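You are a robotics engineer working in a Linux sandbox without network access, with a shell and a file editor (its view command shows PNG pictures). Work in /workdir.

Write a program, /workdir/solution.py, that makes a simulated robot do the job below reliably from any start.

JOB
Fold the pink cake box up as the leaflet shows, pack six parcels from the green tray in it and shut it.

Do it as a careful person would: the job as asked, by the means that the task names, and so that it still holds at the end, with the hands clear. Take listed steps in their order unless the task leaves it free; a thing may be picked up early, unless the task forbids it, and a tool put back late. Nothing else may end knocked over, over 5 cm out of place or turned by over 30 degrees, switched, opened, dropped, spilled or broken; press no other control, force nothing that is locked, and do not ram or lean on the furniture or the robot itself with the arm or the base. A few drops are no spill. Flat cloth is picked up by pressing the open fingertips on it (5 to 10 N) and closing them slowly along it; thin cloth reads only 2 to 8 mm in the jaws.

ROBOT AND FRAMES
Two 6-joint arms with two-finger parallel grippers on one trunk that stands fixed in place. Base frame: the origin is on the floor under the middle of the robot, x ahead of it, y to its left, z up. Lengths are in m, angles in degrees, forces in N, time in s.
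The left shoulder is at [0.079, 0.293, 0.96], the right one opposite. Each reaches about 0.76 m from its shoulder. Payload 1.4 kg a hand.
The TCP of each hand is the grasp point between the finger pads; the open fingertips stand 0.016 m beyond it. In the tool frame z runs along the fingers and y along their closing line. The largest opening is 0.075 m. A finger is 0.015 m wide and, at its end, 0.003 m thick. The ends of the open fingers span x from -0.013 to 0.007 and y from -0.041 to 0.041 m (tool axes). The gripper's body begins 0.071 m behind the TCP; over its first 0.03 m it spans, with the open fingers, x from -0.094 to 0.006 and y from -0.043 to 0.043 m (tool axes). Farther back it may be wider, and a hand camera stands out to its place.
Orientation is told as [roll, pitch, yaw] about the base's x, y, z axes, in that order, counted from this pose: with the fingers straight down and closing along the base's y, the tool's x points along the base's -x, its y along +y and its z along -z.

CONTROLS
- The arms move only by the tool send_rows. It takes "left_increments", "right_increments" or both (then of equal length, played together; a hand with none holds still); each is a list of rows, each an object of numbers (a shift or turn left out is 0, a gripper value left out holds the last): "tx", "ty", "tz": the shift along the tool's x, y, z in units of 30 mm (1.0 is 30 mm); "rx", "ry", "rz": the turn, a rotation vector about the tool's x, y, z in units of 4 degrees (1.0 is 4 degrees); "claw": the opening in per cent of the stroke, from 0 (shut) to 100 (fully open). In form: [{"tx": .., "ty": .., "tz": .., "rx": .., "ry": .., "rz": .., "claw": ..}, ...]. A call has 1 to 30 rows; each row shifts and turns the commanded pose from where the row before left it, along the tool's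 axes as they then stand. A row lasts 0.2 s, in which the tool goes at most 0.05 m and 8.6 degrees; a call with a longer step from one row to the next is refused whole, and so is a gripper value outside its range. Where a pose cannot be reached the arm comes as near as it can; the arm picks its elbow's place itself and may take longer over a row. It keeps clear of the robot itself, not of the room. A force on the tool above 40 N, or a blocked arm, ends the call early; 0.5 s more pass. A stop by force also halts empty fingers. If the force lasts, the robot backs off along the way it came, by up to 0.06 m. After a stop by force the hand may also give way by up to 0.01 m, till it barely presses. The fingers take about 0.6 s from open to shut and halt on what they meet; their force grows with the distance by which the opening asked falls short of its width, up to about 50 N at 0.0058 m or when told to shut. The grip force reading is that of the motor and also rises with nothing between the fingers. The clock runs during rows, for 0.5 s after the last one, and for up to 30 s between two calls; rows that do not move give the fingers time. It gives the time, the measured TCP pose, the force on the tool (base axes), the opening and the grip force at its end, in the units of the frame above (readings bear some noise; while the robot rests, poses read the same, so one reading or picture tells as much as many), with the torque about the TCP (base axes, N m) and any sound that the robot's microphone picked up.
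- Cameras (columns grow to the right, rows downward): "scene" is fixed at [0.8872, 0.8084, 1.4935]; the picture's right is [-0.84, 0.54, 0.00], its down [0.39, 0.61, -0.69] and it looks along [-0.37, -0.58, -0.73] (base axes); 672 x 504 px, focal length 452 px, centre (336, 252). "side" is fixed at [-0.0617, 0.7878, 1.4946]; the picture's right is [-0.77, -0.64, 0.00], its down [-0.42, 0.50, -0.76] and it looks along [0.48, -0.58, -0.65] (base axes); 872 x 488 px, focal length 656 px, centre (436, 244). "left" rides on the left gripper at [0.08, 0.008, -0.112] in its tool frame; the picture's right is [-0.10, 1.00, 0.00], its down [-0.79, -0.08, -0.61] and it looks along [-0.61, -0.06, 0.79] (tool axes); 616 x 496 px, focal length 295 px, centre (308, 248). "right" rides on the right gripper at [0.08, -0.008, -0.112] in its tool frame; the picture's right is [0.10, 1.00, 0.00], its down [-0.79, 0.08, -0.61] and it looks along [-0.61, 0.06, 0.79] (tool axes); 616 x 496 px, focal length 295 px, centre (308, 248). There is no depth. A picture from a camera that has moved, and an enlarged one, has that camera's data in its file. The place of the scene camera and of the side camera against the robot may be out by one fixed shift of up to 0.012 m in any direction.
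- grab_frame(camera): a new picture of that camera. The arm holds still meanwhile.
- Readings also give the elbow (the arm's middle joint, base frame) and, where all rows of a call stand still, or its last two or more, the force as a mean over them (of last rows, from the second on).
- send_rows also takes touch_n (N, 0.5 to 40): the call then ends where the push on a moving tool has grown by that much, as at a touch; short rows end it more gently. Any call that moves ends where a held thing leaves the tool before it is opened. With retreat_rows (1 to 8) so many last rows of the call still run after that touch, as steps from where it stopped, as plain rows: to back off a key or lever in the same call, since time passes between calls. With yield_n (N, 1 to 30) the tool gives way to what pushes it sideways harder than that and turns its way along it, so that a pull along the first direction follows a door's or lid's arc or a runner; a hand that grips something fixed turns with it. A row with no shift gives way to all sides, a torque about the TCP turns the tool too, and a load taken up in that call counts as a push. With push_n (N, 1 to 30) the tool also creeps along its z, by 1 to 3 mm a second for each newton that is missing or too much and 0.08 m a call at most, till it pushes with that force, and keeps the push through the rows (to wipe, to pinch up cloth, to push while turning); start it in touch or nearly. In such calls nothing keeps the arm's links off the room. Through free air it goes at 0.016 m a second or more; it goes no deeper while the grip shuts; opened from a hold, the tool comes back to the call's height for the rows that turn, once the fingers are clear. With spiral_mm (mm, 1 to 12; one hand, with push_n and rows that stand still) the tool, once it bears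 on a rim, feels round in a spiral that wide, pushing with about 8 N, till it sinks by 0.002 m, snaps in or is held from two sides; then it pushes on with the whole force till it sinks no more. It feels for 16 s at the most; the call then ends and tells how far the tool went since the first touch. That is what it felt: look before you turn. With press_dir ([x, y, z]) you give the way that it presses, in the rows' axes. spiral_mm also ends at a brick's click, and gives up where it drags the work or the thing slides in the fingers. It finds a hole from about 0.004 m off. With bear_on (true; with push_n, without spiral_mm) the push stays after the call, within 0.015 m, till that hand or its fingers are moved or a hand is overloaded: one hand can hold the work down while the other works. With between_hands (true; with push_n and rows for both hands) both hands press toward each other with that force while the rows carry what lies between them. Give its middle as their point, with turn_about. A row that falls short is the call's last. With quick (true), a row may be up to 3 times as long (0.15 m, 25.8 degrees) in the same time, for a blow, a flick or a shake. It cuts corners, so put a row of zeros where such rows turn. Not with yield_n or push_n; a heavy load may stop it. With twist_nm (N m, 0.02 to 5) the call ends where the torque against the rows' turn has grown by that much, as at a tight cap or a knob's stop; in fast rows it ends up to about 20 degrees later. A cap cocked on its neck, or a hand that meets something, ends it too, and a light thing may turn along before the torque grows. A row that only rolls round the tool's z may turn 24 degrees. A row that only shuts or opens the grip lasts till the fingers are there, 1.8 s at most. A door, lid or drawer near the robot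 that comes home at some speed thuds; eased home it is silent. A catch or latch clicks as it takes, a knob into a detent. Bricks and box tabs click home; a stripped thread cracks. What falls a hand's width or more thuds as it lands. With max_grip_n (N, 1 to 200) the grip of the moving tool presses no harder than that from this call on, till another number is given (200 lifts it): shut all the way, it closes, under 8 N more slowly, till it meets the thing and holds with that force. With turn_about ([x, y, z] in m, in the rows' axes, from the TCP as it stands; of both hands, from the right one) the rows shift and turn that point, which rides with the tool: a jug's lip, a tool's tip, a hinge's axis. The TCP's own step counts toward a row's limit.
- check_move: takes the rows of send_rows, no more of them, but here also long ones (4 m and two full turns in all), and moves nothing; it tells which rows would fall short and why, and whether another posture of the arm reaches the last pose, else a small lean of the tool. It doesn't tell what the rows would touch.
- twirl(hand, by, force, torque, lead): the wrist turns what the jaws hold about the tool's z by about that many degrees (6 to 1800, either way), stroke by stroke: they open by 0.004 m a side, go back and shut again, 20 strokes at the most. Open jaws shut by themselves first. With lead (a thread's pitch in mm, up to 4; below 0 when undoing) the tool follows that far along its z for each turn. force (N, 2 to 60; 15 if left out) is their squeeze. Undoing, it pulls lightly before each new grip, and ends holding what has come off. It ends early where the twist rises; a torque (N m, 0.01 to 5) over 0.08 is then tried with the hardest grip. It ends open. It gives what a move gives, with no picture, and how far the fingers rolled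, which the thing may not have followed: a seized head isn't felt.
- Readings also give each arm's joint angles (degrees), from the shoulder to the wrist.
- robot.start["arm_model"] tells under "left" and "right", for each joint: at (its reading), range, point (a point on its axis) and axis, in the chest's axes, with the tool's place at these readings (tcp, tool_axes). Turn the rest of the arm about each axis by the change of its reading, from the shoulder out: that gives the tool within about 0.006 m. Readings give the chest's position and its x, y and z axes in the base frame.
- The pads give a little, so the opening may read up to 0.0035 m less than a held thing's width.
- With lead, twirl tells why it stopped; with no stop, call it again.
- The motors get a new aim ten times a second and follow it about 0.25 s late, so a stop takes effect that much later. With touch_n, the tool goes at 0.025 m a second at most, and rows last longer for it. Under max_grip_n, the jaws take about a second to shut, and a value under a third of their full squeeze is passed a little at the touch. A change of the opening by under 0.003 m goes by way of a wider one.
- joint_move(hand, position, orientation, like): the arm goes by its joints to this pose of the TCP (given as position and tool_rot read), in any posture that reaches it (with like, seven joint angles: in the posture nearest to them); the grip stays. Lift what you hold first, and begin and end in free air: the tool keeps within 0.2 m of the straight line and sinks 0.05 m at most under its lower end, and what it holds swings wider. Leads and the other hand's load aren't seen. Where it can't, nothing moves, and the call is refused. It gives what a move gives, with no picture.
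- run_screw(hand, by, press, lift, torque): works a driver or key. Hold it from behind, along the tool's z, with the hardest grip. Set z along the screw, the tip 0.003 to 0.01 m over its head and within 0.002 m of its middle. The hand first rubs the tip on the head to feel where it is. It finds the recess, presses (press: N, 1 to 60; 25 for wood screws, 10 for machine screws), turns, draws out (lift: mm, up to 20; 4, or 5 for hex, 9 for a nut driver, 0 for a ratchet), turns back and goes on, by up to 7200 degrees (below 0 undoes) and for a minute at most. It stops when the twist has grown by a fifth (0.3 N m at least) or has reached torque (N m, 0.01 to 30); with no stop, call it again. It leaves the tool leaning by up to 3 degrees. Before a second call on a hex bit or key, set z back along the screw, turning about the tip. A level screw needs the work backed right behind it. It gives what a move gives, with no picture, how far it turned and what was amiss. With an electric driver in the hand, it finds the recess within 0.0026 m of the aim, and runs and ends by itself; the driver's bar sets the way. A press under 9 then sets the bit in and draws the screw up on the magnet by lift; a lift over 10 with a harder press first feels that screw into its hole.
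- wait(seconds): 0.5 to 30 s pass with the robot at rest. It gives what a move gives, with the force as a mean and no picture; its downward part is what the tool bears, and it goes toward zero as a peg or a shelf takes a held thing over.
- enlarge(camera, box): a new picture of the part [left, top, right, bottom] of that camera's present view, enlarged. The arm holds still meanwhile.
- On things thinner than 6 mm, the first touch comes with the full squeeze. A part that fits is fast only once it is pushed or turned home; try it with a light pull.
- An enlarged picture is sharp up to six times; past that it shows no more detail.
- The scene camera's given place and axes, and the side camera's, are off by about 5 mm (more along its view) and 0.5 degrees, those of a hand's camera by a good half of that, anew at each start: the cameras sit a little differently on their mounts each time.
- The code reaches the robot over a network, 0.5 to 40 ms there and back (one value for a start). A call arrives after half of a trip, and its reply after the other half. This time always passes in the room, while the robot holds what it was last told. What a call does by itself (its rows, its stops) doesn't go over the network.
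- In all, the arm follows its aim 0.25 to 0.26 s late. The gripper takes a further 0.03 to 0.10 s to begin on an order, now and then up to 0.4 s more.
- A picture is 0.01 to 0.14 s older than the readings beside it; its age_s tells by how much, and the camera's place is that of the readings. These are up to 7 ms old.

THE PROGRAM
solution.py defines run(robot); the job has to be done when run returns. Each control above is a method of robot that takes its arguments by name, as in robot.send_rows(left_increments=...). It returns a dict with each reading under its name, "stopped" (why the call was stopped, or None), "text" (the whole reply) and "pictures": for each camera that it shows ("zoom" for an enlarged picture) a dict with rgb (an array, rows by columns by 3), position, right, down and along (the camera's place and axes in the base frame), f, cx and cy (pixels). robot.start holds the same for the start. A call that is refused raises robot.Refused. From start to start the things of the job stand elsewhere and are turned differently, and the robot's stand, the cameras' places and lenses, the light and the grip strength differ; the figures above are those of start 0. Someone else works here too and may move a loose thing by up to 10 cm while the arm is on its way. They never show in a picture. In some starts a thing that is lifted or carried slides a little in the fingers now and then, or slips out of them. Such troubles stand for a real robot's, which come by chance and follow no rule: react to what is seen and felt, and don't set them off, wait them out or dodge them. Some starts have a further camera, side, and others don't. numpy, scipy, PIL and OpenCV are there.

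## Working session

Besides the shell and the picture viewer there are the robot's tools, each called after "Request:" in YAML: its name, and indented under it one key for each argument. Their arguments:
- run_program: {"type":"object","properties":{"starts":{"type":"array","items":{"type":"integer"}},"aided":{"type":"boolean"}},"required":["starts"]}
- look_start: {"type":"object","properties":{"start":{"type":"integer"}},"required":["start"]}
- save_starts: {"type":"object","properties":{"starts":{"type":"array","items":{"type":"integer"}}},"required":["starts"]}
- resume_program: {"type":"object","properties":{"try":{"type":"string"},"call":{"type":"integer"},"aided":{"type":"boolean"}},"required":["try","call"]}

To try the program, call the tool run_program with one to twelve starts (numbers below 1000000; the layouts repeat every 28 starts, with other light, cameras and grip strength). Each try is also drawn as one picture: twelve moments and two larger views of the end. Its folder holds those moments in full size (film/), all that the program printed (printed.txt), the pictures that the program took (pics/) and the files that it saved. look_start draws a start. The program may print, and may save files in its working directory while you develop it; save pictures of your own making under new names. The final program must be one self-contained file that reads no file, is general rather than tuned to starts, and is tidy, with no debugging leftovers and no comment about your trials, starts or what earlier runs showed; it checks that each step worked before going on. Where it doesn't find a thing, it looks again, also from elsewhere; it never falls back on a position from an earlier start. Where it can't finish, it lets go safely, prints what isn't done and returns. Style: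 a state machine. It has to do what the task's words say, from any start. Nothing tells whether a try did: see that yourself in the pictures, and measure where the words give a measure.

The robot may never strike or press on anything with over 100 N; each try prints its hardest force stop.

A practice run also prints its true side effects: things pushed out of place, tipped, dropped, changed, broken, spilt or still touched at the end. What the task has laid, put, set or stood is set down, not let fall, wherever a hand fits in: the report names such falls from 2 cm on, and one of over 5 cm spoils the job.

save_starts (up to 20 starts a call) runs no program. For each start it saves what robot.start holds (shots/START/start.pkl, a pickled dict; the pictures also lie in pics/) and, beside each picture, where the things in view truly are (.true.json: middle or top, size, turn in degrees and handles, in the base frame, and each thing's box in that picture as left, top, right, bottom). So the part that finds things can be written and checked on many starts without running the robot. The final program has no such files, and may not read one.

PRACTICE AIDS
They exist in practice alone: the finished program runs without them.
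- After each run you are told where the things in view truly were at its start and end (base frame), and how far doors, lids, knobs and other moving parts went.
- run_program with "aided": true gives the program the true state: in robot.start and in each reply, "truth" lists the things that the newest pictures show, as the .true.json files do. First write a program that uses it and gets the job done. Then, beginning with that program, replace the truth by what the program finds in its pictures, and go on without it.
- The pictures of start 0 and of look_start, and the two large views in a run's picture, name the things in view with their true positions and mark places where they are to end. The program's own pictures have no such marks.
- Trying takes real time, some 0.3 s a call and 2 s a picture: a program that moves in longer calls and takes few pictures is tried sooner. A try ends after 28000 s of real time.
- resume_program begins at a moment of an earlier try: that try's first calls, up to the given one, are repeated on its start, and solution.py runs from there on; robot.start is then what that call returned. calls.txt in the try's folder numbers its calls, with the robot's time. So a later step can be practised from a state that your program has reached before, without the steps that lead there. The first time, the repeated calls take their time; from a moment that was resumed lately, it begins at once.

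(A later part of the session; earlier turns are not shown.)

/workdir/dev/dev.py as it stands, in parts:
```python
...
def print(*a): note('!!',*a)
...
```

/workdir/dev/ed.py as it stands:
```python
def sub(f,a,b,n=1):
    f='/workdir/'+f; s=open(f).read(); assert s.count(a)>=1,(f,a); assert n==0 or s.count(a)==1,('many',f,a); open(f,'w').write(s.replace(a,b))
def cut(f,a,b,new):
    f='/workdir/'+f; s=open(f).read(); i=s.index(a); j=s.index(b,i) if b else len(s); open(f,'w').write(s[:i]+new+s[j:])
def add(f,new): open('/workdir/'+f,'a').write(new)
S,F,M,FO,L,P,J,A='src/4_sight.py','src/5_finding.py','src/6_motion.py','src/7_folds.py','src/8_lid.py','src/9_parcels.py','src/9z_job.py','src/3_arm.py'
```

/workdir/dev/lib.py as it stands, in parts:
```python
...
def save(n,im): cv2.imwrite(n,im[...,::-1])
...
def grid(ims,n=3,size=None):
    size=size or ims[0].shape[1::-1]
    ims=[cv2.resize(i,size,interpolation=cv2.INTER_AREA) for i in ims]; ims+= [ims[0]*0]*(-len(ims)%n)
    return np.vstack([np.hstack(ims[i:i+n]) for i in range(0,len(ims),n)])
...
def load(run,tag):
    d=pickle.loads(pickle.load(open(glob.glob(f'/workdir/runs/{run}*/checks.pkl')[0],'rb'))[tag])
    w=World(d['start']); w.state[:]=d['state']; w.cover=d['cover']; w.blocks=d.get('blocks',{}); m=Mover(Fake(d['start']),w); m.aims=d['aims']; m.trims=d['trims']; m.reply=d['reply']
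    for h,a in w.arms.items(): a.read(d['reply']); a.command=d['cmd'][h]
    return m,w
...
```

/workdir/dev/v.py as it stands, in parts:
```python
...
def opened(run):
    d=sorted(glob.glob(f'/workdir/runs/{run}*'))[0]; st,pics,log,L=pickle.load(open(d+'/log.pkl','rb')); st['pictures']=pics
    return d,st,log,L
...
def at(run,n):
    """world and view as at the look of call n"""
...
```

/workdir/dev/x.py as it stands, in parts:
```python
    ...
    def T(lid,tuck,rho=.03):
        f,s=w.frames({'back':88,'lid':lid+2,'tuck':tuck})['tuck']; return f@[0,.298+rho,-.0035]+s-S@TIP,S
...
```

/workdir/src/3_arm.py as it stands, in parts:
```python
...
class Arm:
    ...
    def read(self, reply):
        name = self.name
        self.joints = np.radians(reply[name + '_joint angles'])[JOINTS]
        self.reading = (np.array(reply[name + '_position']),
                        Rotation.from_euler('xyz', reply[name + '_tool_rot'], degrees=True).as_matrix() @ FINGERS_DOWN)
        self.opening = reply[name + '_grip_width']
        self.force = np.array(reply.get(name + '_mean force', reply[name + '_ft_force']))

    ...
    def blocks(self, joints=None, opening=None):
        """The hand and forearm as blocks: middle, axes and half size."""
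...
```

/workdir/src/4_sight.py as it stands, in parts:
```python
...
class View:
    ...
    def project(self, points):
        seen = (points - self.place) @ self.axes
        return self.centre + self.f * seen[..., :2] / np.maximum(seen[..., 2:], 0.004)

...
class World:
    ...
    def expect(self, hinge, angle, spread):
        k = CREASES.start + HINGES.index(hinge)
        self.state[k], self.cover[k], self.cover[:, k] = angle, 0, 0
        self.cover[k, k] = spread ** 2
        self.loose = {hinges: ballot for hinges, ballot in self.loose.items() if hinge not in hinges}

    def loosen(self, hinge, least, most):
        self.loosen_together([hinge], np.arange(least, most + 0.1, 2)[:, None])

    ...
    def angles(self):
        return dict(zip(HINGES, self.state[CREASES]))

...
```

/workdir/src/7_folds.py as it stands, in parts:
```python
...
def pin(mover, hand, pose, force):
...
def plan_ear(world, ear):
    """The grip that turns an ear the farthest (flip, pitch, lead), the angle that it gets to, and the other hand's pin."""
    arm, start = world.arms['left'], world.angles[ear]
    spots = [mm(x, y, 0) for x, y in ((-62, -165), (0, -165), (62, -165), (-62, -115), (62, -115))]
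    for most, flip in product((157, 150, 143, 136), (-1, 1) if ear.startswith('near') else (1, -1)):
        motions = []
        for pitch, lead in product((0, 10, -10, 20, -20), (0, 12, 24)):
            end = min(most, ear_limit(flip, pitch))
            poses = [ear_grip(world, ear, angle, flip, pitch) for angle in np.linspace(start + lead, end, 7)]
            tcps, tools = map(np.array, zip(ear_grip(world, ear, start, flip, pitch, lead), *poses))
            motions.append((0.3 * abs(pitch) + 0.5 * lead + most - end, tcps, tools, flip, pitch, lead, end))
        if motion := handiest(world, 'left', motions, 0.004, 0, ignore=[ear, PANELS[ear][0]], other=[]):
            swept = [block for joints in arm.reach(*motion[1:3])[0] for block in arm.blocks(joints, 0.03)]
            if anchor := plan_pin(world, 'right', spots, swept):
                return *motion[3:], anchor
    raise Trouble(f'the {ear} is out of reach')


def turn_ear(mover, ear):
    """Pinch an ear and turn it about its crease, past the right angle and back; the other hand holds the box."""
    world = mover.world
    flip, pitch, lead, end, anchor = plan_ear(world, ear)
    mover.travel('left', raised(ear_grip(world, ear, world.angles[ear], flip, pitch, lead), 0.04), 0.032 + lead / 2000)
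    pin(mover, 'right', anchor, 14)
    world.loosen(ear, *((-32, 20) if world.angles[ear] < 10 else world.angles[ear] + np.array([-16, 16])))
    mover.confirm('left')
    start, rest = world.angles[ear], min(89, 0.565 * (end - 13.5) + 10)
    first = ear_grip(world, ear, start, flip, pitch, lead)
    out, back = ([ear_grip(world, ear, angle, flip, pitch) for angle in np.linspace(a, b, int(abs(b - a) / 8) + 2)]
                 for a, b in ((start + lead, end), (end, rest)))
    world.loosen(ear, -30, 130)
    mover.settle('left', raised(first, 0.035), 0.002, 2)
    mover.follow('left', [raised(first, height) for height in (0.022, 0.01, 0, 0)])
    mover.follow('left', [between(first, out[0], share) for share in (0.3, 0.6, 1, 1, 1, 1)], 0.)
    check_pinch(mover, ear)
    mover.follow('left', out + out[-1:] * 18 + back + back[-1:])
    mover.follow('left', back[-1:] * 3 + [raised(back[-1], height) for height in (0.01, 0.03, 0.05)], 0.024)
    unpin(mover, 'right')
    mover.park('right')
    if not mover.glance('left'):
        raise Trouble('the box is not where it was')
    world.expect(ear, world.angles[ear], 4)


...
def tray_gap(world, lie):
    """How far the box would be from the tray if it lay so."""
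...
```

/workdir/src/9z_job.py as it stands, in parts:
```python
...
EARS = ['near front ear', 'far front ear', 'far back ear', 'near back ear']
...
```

View /tmp/a.png

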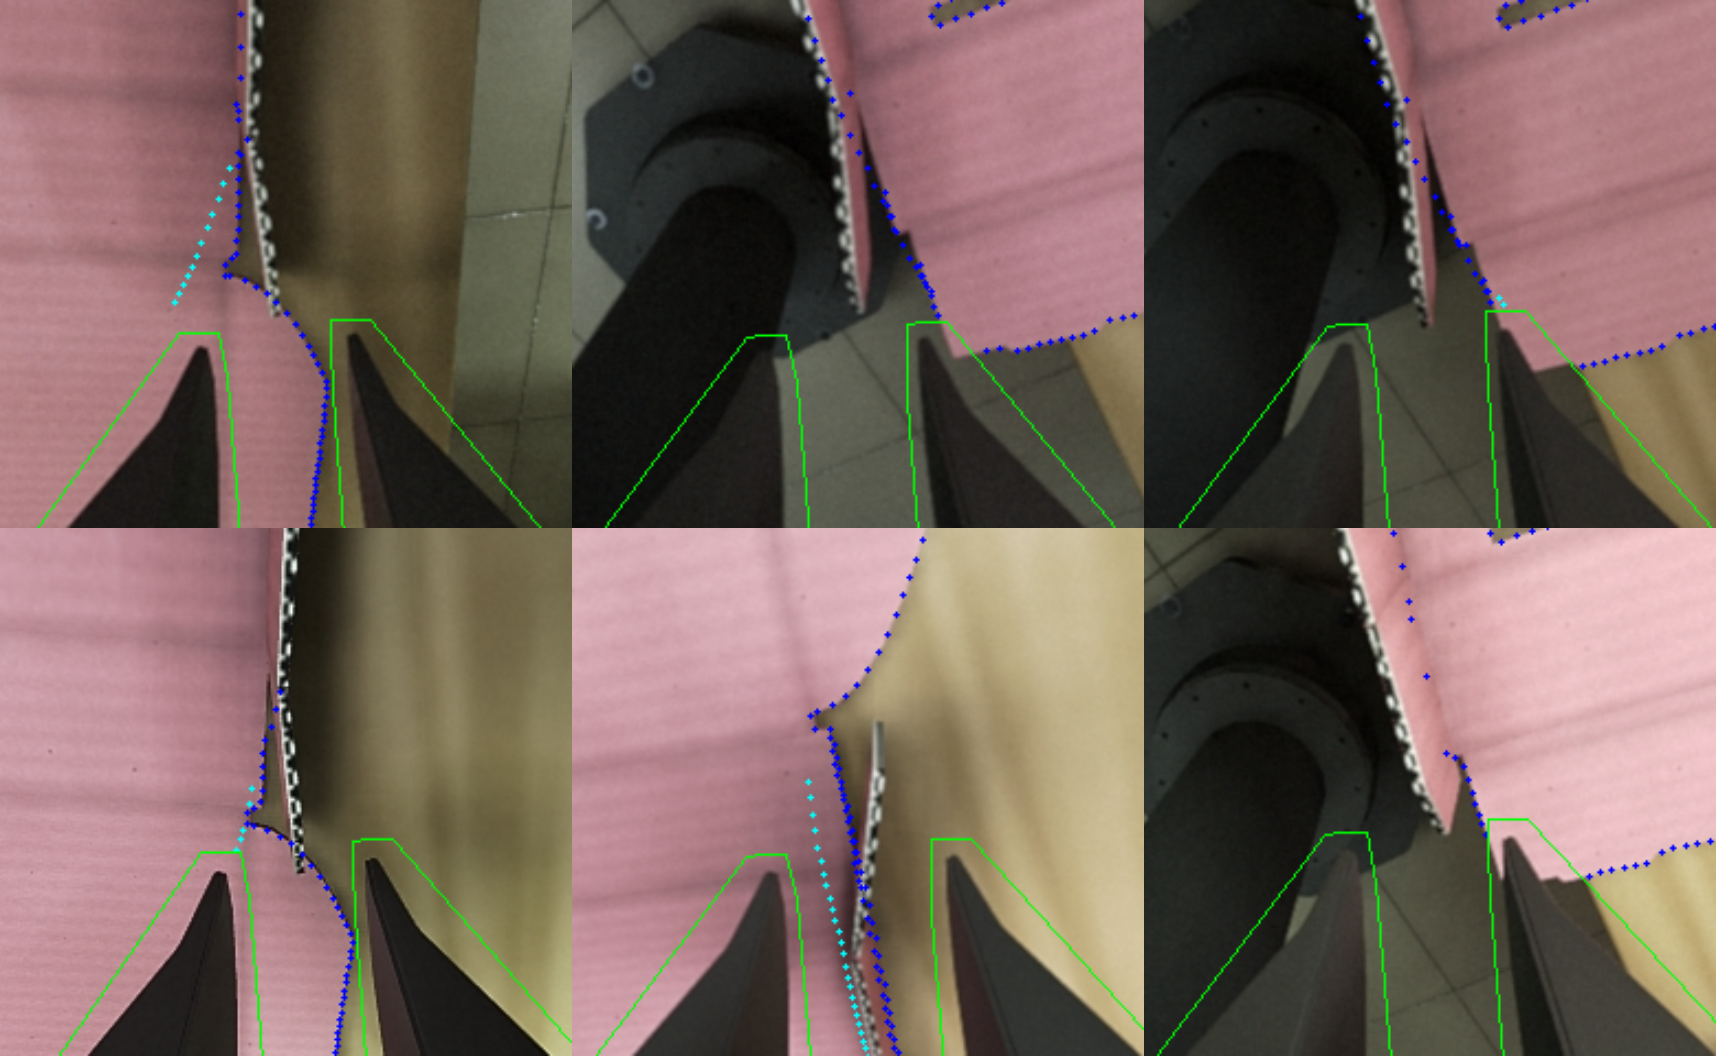

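```bash
cd /workdir; grep -n "ear" src/*.py | grep -v "near\b\|near wall\|near wing\|clear\|search\|bear\|heard\|nearest\|linear" | grep -v "^src/7_folds.py:2[2-9]" | head -20; sed -n 335,430p src/7_folds.py; sed -n 1,40p dev/dry.py
```

```text
src/2_box.py:17:    front_ear = [(97.5, -142), (131.7, -142), (141.7, -122.5), (141.7, -83.2), (97.5, -83.2)]
src/2_box.py:18:    back_ear = [(97.5, 83.2), (141.7, 83.2), (141.7, 119.7), (132, 139), (97.5, 139)]
src/2_box.py:33:        panels[name + ' front ear'] = (name, (0, -83.2), (0, -1), flip(front_ear))
src/2_box.py:34:        panels[name + ' back ear'] = (name, (0, 83.2), (0, 1), flip(back_ear))
src/3_arm.py:6:# How far ahead the end of the forearm, the wrist and the hand's camera must stay of the trunk.
src/3_arm.py:154:        eyes, forearms = tcps + tools @ self.camera[0], base + spun(span + shoulder - base, swing, turns[..., 0])
src/3_arm.py:157:                        forearms[..., 0] - TRUNK_TO_FOREARM + np.maximum(np.abs(forearms[..., 1]) - 0.12, 0)], 0)
src/3_arm.py:186:        """The hand and forearm as blocks: middle, axes and half size."""
src/4_sight.py:377:        """Learn from a picture where the box is, within this distance of where it was. Returns False if it is not there."""
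src/7_folds.py:215:def ear_grip(world, ear, angle, flip, pitch, lead=0):
src/7_folds.py:216:    """The pose in which the jaws hold the upper edge of an ear of an upright wall, or stand askew by a lead."""
src/7_folds.py:217:    wall, hinge, out, outline = PANELS[ear]
src/7_folds.py:218:    fold, shift = world.frames({wall: 91, ear: angle})[ear]
src/7_folds.py:219:    along = unit((world.frames({wall: 91, ear: angle + lead})[ear][0] @ out) * [1, 1, 0])
src/7_folds.py:423:    for ear in carried_by([wall]) - {wall}:
src/7_folds.py:424:        world.expect(ear, -14, 6)
src/9z_job.py:9:STEPS = {'survey': 'find the box', 'calibrate': 'find the box', 'near_side': 'fold the side walls', 'far_side': 'fold the side walls',
src/9z_job.py:10:         'ears': 'fold the ears in', 'front': 'fold the front wall', 'latch': 'lock the inner wall', 'lid_flaps': 'fold the lid\'s flaps',
src/9z_job.py:23:        self.turned_ears, self.waiting, self.packed = set(), [], set()
src/9z_job.py:83:        return 'near_side'
class Stroke:
    """A hand's steps in a section across a wall, and how well they suit the arm."""

    def __init__(self, world, wall, hand, steps, offset, pitch, flip):
        self.world, self.hand, self.steps = world, hand, steps
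        self.section = Section(world, wall, hand, offset, pitch, flip)
        self.openings = [step[2] for step in steps]
        self.locate()
        self.tcps, self.tools = map(np.array, zip(*self.poses))
        self.joints, slack = world.arms[hand].reach(self.tcps, self.tools)
        self.slack = slack.min() if np.ptp(self.joints, axis=0).max() < 2.5 else -1
        self.worth = min(self.slack, 20) - 0.3 * abs(pitch)

    def locate(self):
        section = self.section
        section.locate()
        self.poses = [section.pose(tip, tilt, opening) for tip, tilt, opening, _, _ in self.steps]
        self.pushes = [(force[0] * section.out + force[1] * UP, section.inner_tip(opening * (1 - 2 * share)))
                       for _, _, opening, force, share in self.steps]

    def room(self, part=slice(None), other=()):
        ignore = carried_by([self.section.hinge]) | {'near front ear', 'far front ear'}
        return self.world.room_for(self.hand, self.tcps[part] + 0.004 * UP, self.tools[part], self.openings[part][-1],
                                   ignore, other=other).min()

    def swept(self, part=slice(None, None, 3)):
        arm = self.world.arms[self.hand]
        return [block for joints, opening in zip(self.joints[part], self.openings[part]) for block in arm.blocks(joints, opening)]

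    def begin(self, mover, look):
        """Go to the first step, and suit the steps to what a look from there shows."""
        mover.travel(self.hand, self.poses[0], self.openings[0])
        if look:
            look(self.hand)
        self.locate()
        mover.settle(self.hand, self.poses[0], 0.0012, 2)

    def run(self, mover, *marks):
        """Go through the steps from the first mark to the last, with a pause at each."""
        for part in map(slice, marks, marks[1:]):
            mover.follow(self.hand, self.poses[part], self.openings[part], self.pushes[part])


def strokes(world, hand, ways, offsets, pitches, wall='front'):
    """The strokes that a hand can make, the handiest first."""
    found = [Stroke(world, wall, hand, *choice) for choice in product(ways, offsets, pitches, (-1, 1))]
    return sorted((stroke for stroke in found if stroke.slack > 4 and stroke.room() > 0), key=lambda stroke: -stroke.worth)


def creasing_steps(start, tilt, press):
    """The shut fingers take a side wall over from outside, press it down firmly and let it come back."""
    def step(angle, force):
        lean = max(angle, 90 + tilt)
        tip = FLAPS['near'][0] * ray(angle) - 0.012 * ray(lean) + CARD / 2 * ray(lean - 90) + 0.003 * ray(tilt)
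        return tip, tilt, 0., force * ray(angle + np.interp(angle, [90, 140], [90, 100])), 0.

    first = step(start, 0)[0] + 0.014 * ray(tilt)
    steps = [(first + up * ray(90 + min(tilt, 0)), tilt, 0., np.zeros(2), 0.) for up in (0.035, 0.018, 0)]
    steps += [step(angle, 4.5) for angle in np.linspace(start, 125, int((125 - start) / 7) + 2)]
    steps += [step(angle, np.interp(angle, [125, 146], [4.5, press])) for angle in (130, 134, 138, 142, 146)]
    steps += [step(angle, force) for angle, force in ((143, press / 2), (136, 3), (126, 2), (116, 1), (106, 0), (96, 0), (86, 0))]
    return steps + [(mm(*tip), tilt, 0., np.zeros(2), 0.) for tip in ((20, 45), (20, 65), (15, 85))]


def plan_crease(world, wall, press):
    ways = [creasing_steps(min(world.angles[wall], 80), tilt, press) for tilt in (-12, 0, 12, 24)]
    for stroke in strokes(world, 'left', ways, (0,), (0, 12, -12, 24, -24), wall)[:4]:
        spots = [mm(x, y, 0) for x, y in ((0, -112), (-40, -112), (40, -112))]
        if anchor := plan_pin(world, 'right', spots, stroke.swept()):
            return stroke, anchor
    raise Trouble(f'the {wall} wall is out of reach')


def crease_wall(mover, wall, press):
    """Fold a side wall well past upright, so that it stays upright; the other hand holds the box."""
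    world = mover.world
    start, (stroke, anchor) = world.angles[wall], plan_crease(world, wall, press)
    mover.travel('left', stroke.poses[0], 0.)
    pin(mover, 'right', anchor, 20)
    stroke.begin(mover, mover.confirm)
    if world.angles[wall] < start - 8:
        raise Trouble(f'the {wall} wall is lower than it seemed')
    world.loosen(wall, 20, 110)
    stroke.run(mover, 1, 3, -15, -10)
    mover.rest(6)
    stroke.run(mover, -10, None)
    unpin(mover, 'right')
    mover.park('right')
    for ear in carried_by([wall]) - {wall}:
        world.expect(ear, -14, 6)
    look_across(mover, stroke.section, (-0.07, -0.05, -0.09))


def floor_pin(world, stroke):
    return plan_pin(world, 'left', [mm(x, 30, 0) for x in (0, -30, 30)], stroke.swept() + stroke.swept(slice(-1, None)))

"""kinematic dry run: dry.py starts..."""
import os,sys; os.environ['OMP_NUM_THREADS']=os.environ['OPENBLAS_NUM_THREADS']='1'
exec(open('/workdir/dev/lib.py').read()); cv2.setNumThreads(1)
import traceback
class Refused(Exception): pass
class Mock:
    Refused=Refused
    def __init__(s,k):
        s.start=start(k); s.w=World(s.start); s.A=s.w.arms; s.t=0; s.n=0; s.pics=0; s.open={h:.075 for h in s.A}; s.job=None; s.low=[]
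    def reply(s,**x):
        r=dict(stopped=None,text='',time=s.t,**x); s.n+=1
        for h,a in s.A.items():
            p,R=a.chain(a.joints)[:2]; j=np.zeros(7); j[JOINTS]=np.degrees(a.joints)
            grip=s.job.state in('take','put') and s.open[h]<.001
            r.update({h+'_position':p,h+'_tool_rot':Rotation.from_matrix(R@FINGERS_DOWN).as_euler('xyz',degrees=True),h+'_joint angles':j,h+'_grip_width':.035 if grip else max(s.open[h],.002*(s.job.state not in('take','put'))),h+'_ft_force':[0,0,0],h+'_finger_force':20*grip})
        return r
    def send_rows(s,**a):
        n=0
        for h,arm in s.A.items():
            for row in a.get(h+'_increments',[]):
                if 'claw' in row: s.open[h]=row['claw']*.00075
            if h+'_increments' in a: n=len(a[h+'_increments']); arm.joints=s.job.mover.aims[h].copy()
        assert 0<n<=30; s.t+=.2*n+.5
        return s.reply(**({'heard':'click'} if sys._getframe(4).f_code.co_name=='press_rim' else {}))
    def wait(s,seconds): s.t+=seconds; return s.reply()
    def joint_move(s,**a): return s.reply()
    def grab_frame(s,camera): s.pics+=1; return dict(pictures={camera:s.start['pictures'][camera]})
    def enlarge(s,camera,box): s.pics+=1; return dict(pictures={'zoom':s.start['pictures'][camera]})
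def dry(k):
    global find_parcels,find_tray,print,parcel_near
    out=[]; print=lambda *a:out.append(' '.join(map(str,a))); R=Mock(k); job=R.job=Job(R); w=job.world
    A={h:0 for h in HINGES}; tray=thing(k,'green tray'); P=[Parcel(np.array(t['centre']),t['yaw']) for t in thing(k,'parcel')]
    def study(w,v,*a,**kw):
        for hs,(ang,votes) in list(w.loose.items()):
            if votes.any(): continue
            h=hs[0]
            if 'ear' in h: A[h]=-8 if ang[-1,0]<30 else 89
            elif h=='inner': A[h]=14
            elif hs==('front',): A[h]=42
            elif h=='front': A.update(front=90,rim=84,inner=96)
```

```bash
cd /workdir; cat > /tmp/ed1.py <<'EOF'
exec(open('/workdir/dev/ed.py').read())
sub(FO,"        world.expect(ear, -14, 6)","        world.expect(ear, -11, 3)")
sub(FO,"""0.04), 0.032 + lead / 2000)
    pin(mover, 'right', anchor, 14)
    world.loosen(ear, *((-32, 20) if world.angles[ear] < 10 else world.angles[ear] + np.array([-16, 16])))
""","""0.04), 0.044 + lead / 3000)
    pin(mover, 'right', anchor, 14)
""")
sub(FO,"arm.blocks(joints, 0.03)]\n            if anchor","arm.blocks(joints, 0.04)]\n            if anchor")
EOF
python3 /tmp/ed1.py; cat > /tmp/e2.py <<'EOF'
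exec(open('/workdir/dev/lib.py').read())
d=pickle.load(open('/workdir/runs/075_start91/checks.pkl','rb')); print(list(d))
m,w=load('075_start91',172); print(w.box_lie,w.table_edge,w.blocks['tray'][0])
_pp=plan_pin
def plan_pin(*a):
    r=_pp(*a); LOG.append('p' if r else '-'); return r
for x,y in ((.405,.29),(.405,.31),(.405,.33),(.425,.31),(.385,.31)):
  for yaw in (-3,-9,-14,-20,-26):
    w.box_lie=x,y,yaw; s='%d %d %d gap %.0f: '%(x*1e3,y*1e3,yaw,tray_gap(w,w.box_lie)*1e3)
    for ear in EARS:
        LOG=[]
        try: r=plan_ear(w,ear); s+='%s:%d,%d,%d,%d %s | '%(ear[0]+ear.split()[1][0],*r[:4],''.join(LOG))
        except Trouble: s+='%s:NO %s | '%(ear[0]+ear.split()[1][0],''.join(LOG))
    print(s)
EOF
time timeout 550 python3 /tmp/e2.py
```

```text
[0, 31, 79, 172, 175, 178, 188, 191, 269, 278, 285, 291, 298, 304, 310]
[ 0.4   0.31 -8.54] 0.0 [ 0.45 -0.03  0.72]
405 290 -3 gap 26: nf:NO ---- | ff:1,0,24,157 p | fb:1,0,24,157 p | nb:-1,0,0,157 p | 
405 290 -9 gap 20: nf:-1,0,0,157 p | ff:1,0,24,157 p | fb:1,0,24,157 p | nb:-1,0,0,157 p | 
405 290 -14 gap 16: nf:-1,0,0,157 p | ff:1,0,12,157 p | fb:1,0,24,157 p | nb:-1,0,0,157 p | 
405 290 -20 gap 11: nf:-1,0,0,157 p | ff:1,0,12,157 p | fb:1,0,24,157 p | nb:-1,0,0,157 p | 
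405 290 -26 gap 9: nf:-1,0,0,157 p | ff:1,0,0,157 p | fb:1,0,24,157 p | nb:-1,0,0,157 p | 
405 310 -3 gap 46: nf:NO ---- | ff:1,0,24,157 p | fb:1,0,24,157 p | nb:-1,0,0,157 p | 
405 310 -9 gap 40: nf:NO ---- | ff:1,0,12,157 p | fb:1,0,24,157 p | nb:-1,0,0,157 p | 
405 310 -14 gap 36: nf:-1,0,0,157 p | ff:1,0,12,157 p | fb:1,0,24,157 p | nb:-1,0,0,157 p | 
405 310 -20 gap 31: nf:-1,0,0,157 p | ff:1,0,12,157 p | fb:1,0,24,157 p | nb:-1,0,0,157 p | 
405 310 -26 gap 29: nf:-1,0,0,157 p | ff:1,0,0,157 p | fb:1,0,24,157 p | nb:-1,0,0,157 p | 
405 330 -3 gap 66: nf:NO ---- | ff:1,0,12,157 p | fb:1,0,24,157 p | nb:-1,0,0,157 p | 
405 330 -9 gap 60: nf:NO ---- | ff:1,0,12,157 p | fb:1,0,24,157 p | nb:-1,0,0,157 p | 
405 330 -14 gap 56: nf:-1,0,0,157 p | ff:1,0,12,157 p | fb:1,0,24,157 p | nb:-1,0,0,157 p | 
405 330 -20 gap 51: nf:-1,0,0,157 p | ff:1,0,0,157 p | fb:1,0,24,157 p | nb:-1,0,0,157 p | 
405 330 -26 gap 49: nf:-1,0,0,157 p | ff:1,0,0,157 p | fb:1,0,24,157 p | nb:-1,-10,0,157 p | 
425 310 -3 gap 47: nf:NO ---- | ff:1,0,24,157 p | fb:1,0,24,157 p | nb:-1,0,0,157 p | 
425 310 -9 gap 41: nf:NO ---- | ff:1,0,12,157 p | fb:1,0,24,157 p | nb:-1,0,0,157 p | 
425 310 -14 gap 37: nf:NO ---- | ff:1,0,12,157 p | fb:1,0,24,157 p | nb:-1,0,0,157 p | 
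425 310 -20 gap 32: nf:-1,0,0,157 p | ff:1,0,12,157 p | fb:1,0,24,157 p | nb:-1,0,0,157 p | 
425 310 -26 gap 30: nf:-1,0,0,157 p | ff:1,0,0,157 p | fb:1,0,24,157 p | nb:-1,0,0,157 p | 
385 310 -3 gap 45: nf:-1,0,0,157 p | ff:1,0,24,157 p | fb:1,0,24,157 p | nb:-1,0,0,157 p | 
385 310 -9 gap 39: nf:-1,0,0,157 p | ff:1,0,12,157 p | fb:1,0,24,157 p | nb:-1,0,0,157 p | 
385 310 -14 gap 35: nf:-1,0,0,157 p | ff:1,0,12,157 p | fb:1,0,24,157 p | nb:-1,0,0,157 p | 
385 310 -20 gap 30: nf:-1,0,0,157 p | ff:1,0,12,157 p | fb:1,0,24,157 p | nb:-1,0,0,157 p | 
385 310 -26 gap 28: nf:-1,0,0,157 p | ff:1,0,0,157 p | fb:1,0,24,157 p | nb:-1,0,0,157 p | 
real	1m6.048s
user	1m5.880s
sys	0m0.079s
```

```bash
cd /workdir; sed -n 40,100p dev/dry.py; sed -n '/^def tray_gap/,/^def clear_of_tray/p' src/7_folds.py; grep -h "STATE ears" runs/07[345]_start*/log.txt | cut -d' ' -f5-8 | sort -u | tr '\n' ';'
```

```text
            elif h=='front': A.update(front=90,rim=84,inner=96)
            elif h=='back' and ang[0,0]>30: A.update(back=88,lid=94)
            elif h=='back': A[h]=20 if ang[0,0]<5 else 41; A['lid']=4
            else: A[h]=22 if A[h]<8 else 52 if A[h]<36 else 90
            for h in hs: w.expect(h,A[h],2)
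            w.loose[hs]=ang,votes+1
        return True
    World.study=study; World.fit_fingertips=lambda *a:2; World.__doc__=''
    find_parcels=lambda v,m,r:[(p.place,p.yaw,1.2) for p in ([job.spot(i) for i in job.packed]+P)[:6]]
    parcel_near=lambda v,place,d:min(P+[job.goal_for(Hold('right',0,0,False))],key=lambda p:np.linalg.norm(p.place-place))._replace(place=place) if 0 else PN[0]
    PN=[None]; tp=globals().setdefault('_tp',take_parcel)
    def take(m,p,h): PN[0]=p; out.append(h.hand[0]+'%d'%h.pitch+'s'*(h.shift>0)+'L'*h.lengthwise); tp(m,p,h)
    globals()['take_parcel']=take
    job.see_tray=job.mark_tray; t0=time.time()
    try:
        while job.state!='done' and sum(job.setbacks.values())<4:
            s0=job.state; job.step()
            if s0 in('survey','near_side','far_side'): out.append(str((w.box_lie*[1e3,1e3,1]).round().astype(int)))
    except Exception: out.append(traceback.format_exc()[-700:])
    return '%d: %s | %s t=%.0f calls %d pics %d cpu %.0f'%(k,' '.join(out),job.state,R.t,R.n,R.pics,time.time()-t0)
if __name__=='__main__':
    from multiprocessing import Pool
    with Pool(2) as p:
        for r in p.imap(dry,[int(a) for a in sys.argv[1:]]): sys.stdout.write(r+'\n'); sys.stdout.flush()
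def tray_gap(world, lie):
    """How far the box would be from the tray if it lay so."""
    place, axes, half = world.blocks['tray']
    corners = world.outline()
    points = np.vstack([corners + share * (np.roll(corners, 1, 0) - corners) for share in (0, 0.25, 0.5, 0.75)])
    points = (points - world.box_place) @ about(UP, lie[2] - world.box_lie[2]).T + np.r_[lie[:2], 0]
    return gap_to_block(((points - place) @ axes)[:, :2], -half[:2], half[:2]).min()


def clear_of_tray(world, lie, gap):
[372 227  -9];[381 264 -11] nea=83;[383 220 -10] nea=84;[383 302  -7];[384 223 -10] nea=85;[385 223  -9];[385 226  -8];[385 229  -7];[386 228  -7];[387 222 -10] nea=85;[388 222 -11] nea=85;[388 262  -9];[390 223  -8];[390 262  -9];[393 226  -8];[396 218  -8];[399 220 -10] nea=88;[400 221  -8];[400 285  -8];[401 230  -7];[401 277  -8];[402 218  -8];[402 219  -9];[403 219  -8];[403 309  -2];[404 296  -8];[405 221  -7];[405 303  -8];[405 308  -9];[405 309  -9];[406 302  -9];[408 216  -8];[410 216  -9];[411 316 -14] nea=69;[434 314 -12] nea=61;[434 315 -13] nea=61;[435 261 -16] nea=86;[437 248 -13] nea=82;[440 246 -13] nea=88;[441 240 -13] nea=83;[444 256 -13] nea=87;[447 256 -14] nea=88;[455 252 -12] nea=82;
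```

```bash
cd /workdir; for k in 97 101; do grep -n "STATE\|!!" runs/075_start$k/log.txt | sed -n '/STATE count/,$p' | cut -c1-70 | head -32 | awk '{printf "%s; ", $0}'; echo; done; cat > /tmp/e3.py <<'EOF'
__name__='x'
exec(open('/workdir/dev/v.py').read())
ims=[]
for r in('075_start97','075_start101'):
    d,st,log,L=opened(r); S=[e for e in log if e['call']=='grab_frame' and e['args']['camera']!='scene']
    S=S[-8:]; print(r,[(e['n'],e['args']['camera'][0],[x[0] for x in e['where'] if x[0] in('count','take','find_box')]) for e in S])
    for e in S[:6]:
        w,v,_=at(r,e['n']); T=[t for t in e['reply'].get('truth',[]) if t['name']=='parcel' and t['centre'][2]>.74]
        if T: TT=T[0]; 
        u=v.project(np.array(TT['centre'])).astype(int); im=np.pad(v.rgb,((300,300),(300,300),(0,0))); u=np.clip(u,-200,700)+300
        ims.append(cv2.resize(im[u[1]-70:u[1]+70,u[0]-70:u[0]+70],(280,280)))
    print(TT)
save('/tmp/a.png',grid(ims,6))
EOF
python3 /tmp/e3.py
```

```text
115:497 STATE count t=839 [415 218 -10] nea=89 nw=92 fw=91 bac=41 nbe=; 116:516 STATE take t=883 [415 218 -10] nea=89 nw=92 fw=91 bac=41 nbe=8; 117:524 STATE put t=897 [415 218 -10] nea=89 nw=92 bac=41 ffe=90 nbe=8; 119:531 STATE take t=905 [415 220 -10] nea=89 far=89 nw=92 rim=85 inn=; 120:540 !! Trying to pack the parcels: a parcel was missed or slipped; 121:540 STATE recover t=924 [415 220 -10] nea=89 far=89 rim=85 inn=94 ; 123:546 STATE count t=936 [414 219 -10] nea=89 nw=92 fw=91 bac=41 nbe=; 124:565 STATE take t=979 [414 219 -10] nea=89 nw=92 fw=91 bac=41 nbe=8; 125:575 STATE put t=1000 [414 219 -10] nea=89 far=89 rim=85 inn=94 fro; 127:576 !! Trying to pack the parcels: the left hand was stopped on it; 128:576 STATE recover t=1002 [414 219 -10] far=89 rim=85 inn=94 fro=89; 130:582 STATE count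 t=1009 [414 222 -10] nea=89 nw=92 rim=85 inn=94 fr; 131:612 STATE take t=1073 [414 222 -10] far=89 rim=85 inn=94 fro=89 ba; 132:615 !! Trying to pack the parcels: a parcel is not where it was; 133:615 STATE recover t=1081 [414 222 -10] nea=89 far=89 rim=85 inn=94; 135:620 STATE count t=1087 [415 223 -10] nea=89 nw=92 rim=85 inn=94 fr; 136:649 STATE take t=1151 [415 223 -10] far=89 rim=85 inn=94 fro=89 ba; 137:652 !! Trying to pack the parcels: a parcel is not where it was; 138:652 STATE recover t=1158 [415 223 -10] nea=89 far=89 rim=85 inn=94; 140:657 STATE count t=1165 [414 222 -10] nea=89 nw=92 rim=85 inn=94 fr; 141:686 STATE take t=1228 [414 222 -10] far=89 rim=85 inn=94 fro=89 ba; 142:689 !! Trying to pack the parcels: a parcel is not where it was; 143:689 STATE recover t=1236 [414 222 -10] nea=89 far=89 rim=85 inn=94; 145:694 STATE count t=1242 [415 222 -10] nea=89 nw=92 rim=85 inn=94 fr; 146:723 STATE take t=1306 [415 222 -10] far=89 rim=85 inn=94 fro=89 ba; 147:726 !! Trying to pack the parcels: a parcel is not where it was; 148:726 STATE recover t=1314 [415 222 -10] nea=89 far=89 rim=85 inn=94; 150:731 STATE count t=1320 [414 222 -10] nea=89 nw=92 rim=85 inn=94 fr; 151:760 STATE take t=1384 [414 222 -10] far=89 rim=85 inn=94 fro=89 ba; 152:763 !! Trying to pack the parcels: a parcel is not where it was; 153:763 STATE recover t=1391 [414 222 -10] nea=89 far=89 rim=85 inn=94; 155:768 STATE count t=1398 [414 222 -10] nea=89 nw=92 rim=85 inn=94 fr; 
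115:501 STATE count t=851 [394 213  -7] nea=89 nw=96 fw=90 bac=41 nbe=; 116:509 STATE take t=870 [394 213  -7] nea=89 nw=96 fw=90 bac=41 nbe=8; 117:517 STATE put t=884 [394 213  -7] nw=96 fw=90 bac=41 ffe=90 nbe=89; 119:525 STATE take t=893 [395 215  -8] far=89 nw=96 rim=84 inn=95 fro=; 120:534 STATE put t=911 [395 215  -8] nea=89 far=89 rim=84 inn=95 fro=; 122:542 STATE take t=920 [395 213  -7] far=89 fw=90 rim=84 inn=95 bac=; 123:554 STATE put t=942 [395 213  -7] nea=89 nw=96 fw=90 bac=41 nbe=89; 125:563 STATE take t=954 [395 215  -7] far=89 nw=96 rim=84 inn=95 fro=; 126:572 STATE put t=972 [395 215  -7] nea=89 far=89 rim=84 inn=95 fro=; 128:579 STATE take t=981 [395 213  -7] nea=89 nw=96 rim=84 inn=95 bac=; 129:588 STATE put t=998 [395 213  -7] nea=89 nw=96 fw=90 bac=41 nbe=89; 131:597 STATE take t=1010 [395 215  -7] far=89 nw=96 rim=84 inn=95 fro; 132:607 STATE put t=1029 [395 215  -7] nea=89 far=89 rim=84 inn=95 fro; 134:616 STATE take t=1040 [395 213  -7] nea=89 far=89 rim=84 inn=95 fr; 135:625 STATE put t=1059 [395 213  -7] nea=89 nw=96 fw=90 bac=41 nbe=8; 137:634 STATE take t=1072 [395 216  -7] far=89 nw=96 rim=84 inn=95 fro; 138:644 STATE put t=1092 [395 216  -7] nea=89 far=89 rim=84 inn=95 fro; 140:653 STATE take t=1107 [395 214  -7] far=89 rim=84 inn=95 fro=89 ba; 141:662 STATE put t=1121 [395 214  -7] nea=89 nw=96 fw=90 bac=41 nbe=8; 143:671 STATE take t=1133 [396 215  -7] far=89 nw=96 rim=84 inn=95 fro; 144:680 STATE put t=1151 [396 215  -7] nea=89 far=89 rim=84 inn=95 fro; 146:689 STATE take t=1166 [395 215  -7] nea=89 far=89 rim=84 inn=95 fr; 147:698 STATE put t=1181 [395 215  -7] nea=89 nw=96 fw=90 bac=41 nbe=8; 149:707 STATE take t=1192 [395 215  -7] far=89 nw=96 rim=84 inn=95 fro; 150:717 STATE put t=1212 [395 215  -7] nea=89 far=89 rim=84 inn=95 fro; 152:718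 !! Trying to pack the parcels: the left hand was stopped on it; 153:718 STATE recover t=1214 [395 215  -7] nea=89 far=89 rim=84 inn=95; 155:724 STATE count t=1221 [394 214  -8] nea=89 nw=96 rim=84 inn=95 fr; 156:754 STATE take t=1280 [394 214  -8] nea=89 far=89 rim=84 inn=95 fr; 157:757 !! Trying to pack the parcels: a parcel is not where it was; 158:757 STATE recover t=1287 [394 214  -8] nea=89 far=89 rim=84 inn=95; 160:762 STATE count t=1294 [394 215  -7] nea=89 nw=96 rim=84 inn=95 fr; 
075_start97 [(776, 'r', ['count']), (780, 'l', ['count']), (783, 'l', ['count']), (787, 'r', ['count']), (790, 'r', ['count']), (794, 'l', ['count']), (797, 'l', ['count']), (800, 'l', ['take'])]
{'name': 'parcel', 'centre': [0.425, 0.102, 0.756], 'size': [0.064, 0.036, 0.019], 'yaw': 24.0, 'tilt': 60, 'foot_top_z': [0.72, 0.793]}
075_start101 [(898, 'l', ['take']), (903, 'l', ['find_box']), (906, 'l', ['count']), (910, 'r', ['count']), (914, 'r', ['count']), (918, 'l', ['count']), (921, 'l', ['count']), (924, 'l', ['take'])]
{'name': 'parcel', 'centre': [0.369, 0.105, 0.752], 'size': [0.064, 0.036, 0.019], 'yaw': 84.0, 'tilt': 59, 'foot_top_z': [0.72, 0.785]}
```

View /tmp/a.png

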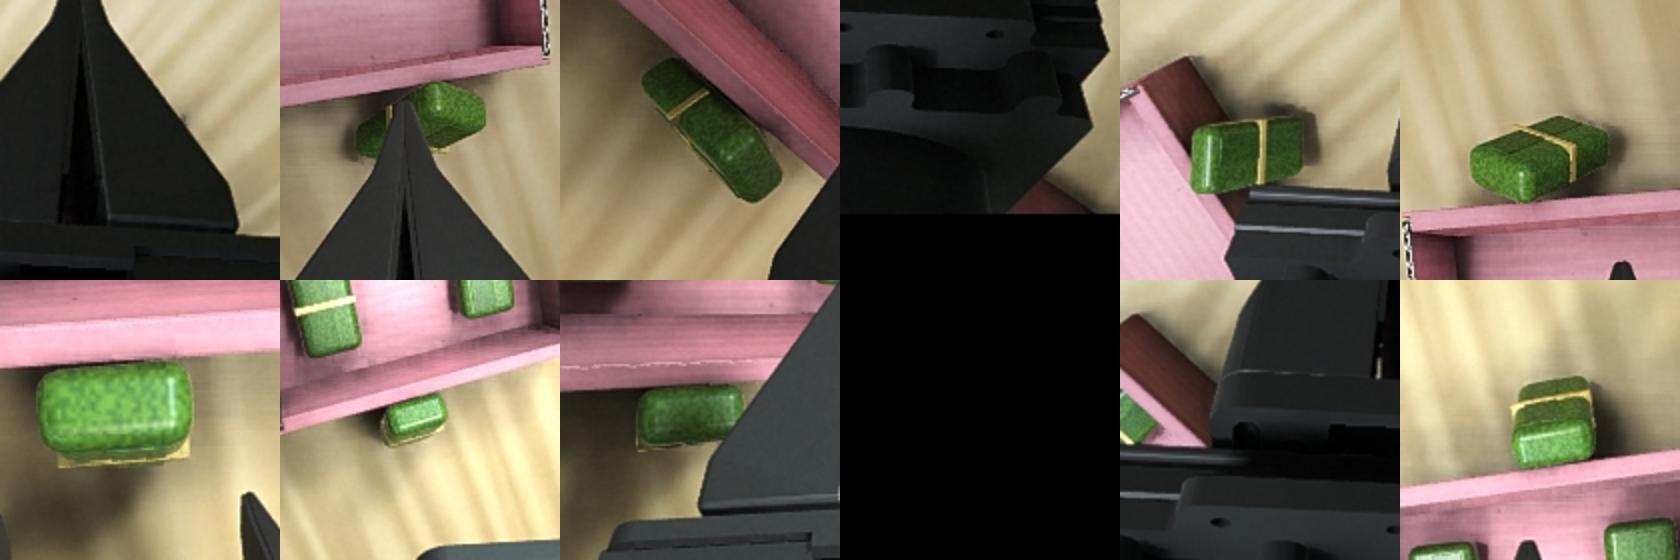

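```bash
cd /workdir; sed -n 1,45p src/4_sight.py; cat src/1_basics.py | sed -n 1,68p
```

```text
# ---------------------------------------------------------------- seeing
HINGES = [name for name in PANELS if name != 'floor']
# The state that the pictures keep up to date: errors of both arms and of the scene camera, the box's
# turn and place, the angles of its creases, and the play in the arm at the latest picture.
ERRORS = {'left': slice(0, 48), 'right': slice(48, 96)}
SCENE, BOX, CREASES, PLAY = slice(96, 102), slice(102, 108), slice(108, 122), slice(122, 128)
STATES = 128
COARSE = 4
WIDE_REACHES = (12, 12, 8, 8, 5, 5, 3, 3, 3)
Edges = namedtuple('Edges', 'owner points pixels normals flat cut banded')
OTHER = {'left': 'right', 'right': 'left'}


def sample(image, pixels):
    pixels = (np.atleast_3d(pixels) if pixels.ndim > 2 else pixels[None]).astype(np.float32) - 0.5
    return cv2.remap(image, pixels[..., 0], pixels[..., 1], cv2.INTER_LINEAR, borderMode=cv2.BORDER_REPLICATE)


def blurred(image, width):
    return cv2.GaussianBlur(image, (0, 0), width)


class View:
    """A picture, and where its camera stood."""

    def __init__(self, world, camera, picture):
        self.world, self.arm = world, world.arms.get(camera)
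        self.rgb, self.f = picture['rgb'], picture['f']
        self.centre = np.array([picture['cx'], picture['cy']])
        self.given = camera_pose(picture)
        self.log = np.log(self.rgb.astype(np.float32) + 25)
        self.pinkness = np.clip(self.log[..., 2] - self.log[..., 1], -0.3, 0.08)
        self.magenta = self.log @ np.float32([1, -2, 1])
        self.locate()
        self.hidden = self.behind_robot()

    def locate(self):
        """Update the camera's true pose, and how it turns and shifts with the state."""
        state, slopes = self.world.state, np.zeros((6, STATES))
        if self.arm is None:
            self.axes, self.place = turn(state[SCENE][:3]) @ self.given[1], self.given[0] + state[SCENE][3:]
            slopes[:, SCENE] = np.eye(6)
        else:
"""Fold the pink cake box, pack the six parcels and shut it."""
import re
from collections import Counter, namedtuple
from functools import cached_property
from itertools import product

import cv2
import numpy as np
from scipy.spatial.transform import Rotation

TABLE = 0.72
UP = np.array([0., 0., 1.])
FINGERS_DOWN = np.diag([-1., 1., -1.])


class Trouble(Exception):
    """A step did not turn out as it should."""


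def unit(v):
    v = np.asarray(v, float)
    return v / np.linalg.norm(v)


def turn(vector):
    """Rotation matrix of a rotation vector."""
    return cv2.Rodrigues(np.asarray(vector, float))[0]


def turn_vector(matrix):
    return Rotation.from_matrix(matrix).as_rotvec()


def about(axis, degrees):
    return turn(unit(axis) * np.radians(degrees))


def nearest_rotation(matrix):
    u, _, v = np.linalg.svd(matrix)
    return u @ v


def cross(a, b):
    return a[..., [1, 2, 0]] * b[..., [2, 0, 1]] - a[..., [2, 0, 1]] * b[..., [1, 2, 0]]


def spun(vectors, axis, angles):
    """Vectors turned about a unit axis, each by its own angle."""
    cos, sin = np.cos(angles)[..., None], np.sin(angles)[..., None]
    return vectors * cos + cross(axis, vectors) * sin + axis * (vectors * axis).sum(-1, keepdims=True) * (1 - cos)


def angle_about(axis, start, end):
    """The turn about a unit axis that takes one vector toward another."""
    return np.arctan2((cross(start, end) * axis).sum(-1), (start * end).sum(-1) - (start @ axis) * (end @ axis))


def mm(*values):
    return np.array(values, float) / 1000


def ray(degrees):
    return np.array([np.cos(np.radians(degrees)), np.sin(np.radians(degrees))])


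def wrapped(degrees, period=360):
    return (degrees + period / 2) % period - period / 2
```

```bash
cd /workdir; diff -r src bak/src_075b
```

```text
diff -r src/7_folds.py bak/src_075b/7_folds.py
242c242
<             swept = [block for joints in arm.reach(*motion[1:3])[0] for block in arm.blocks(joints, 0.04)]
---
>             swept = [block for joints in arm.reach(*motion[1:3])[0] for block in arm.blocks(joints, 0.03)]
252c252
<     mover.travel('left', raised(ear_grip(world, ear, world.angles[ear], flip, pitch, lead), 0.04), 0.044 + lead / 3000)
---
>     mover.travel('left', raised(ear_grip(world, ear, world.angles[ear], flip, pitch, lead), 0.04), 0.032 + lead / 2000)
253a254
>     world.loosen(ear, *((-32, 20) if world.angles[ear] < 10 else world.angles[ear] + np.array([-16, 16])))
423c424
<         world.expect(ear, -11, 3)
---
>         world.expect(ear, -14, 6)
```

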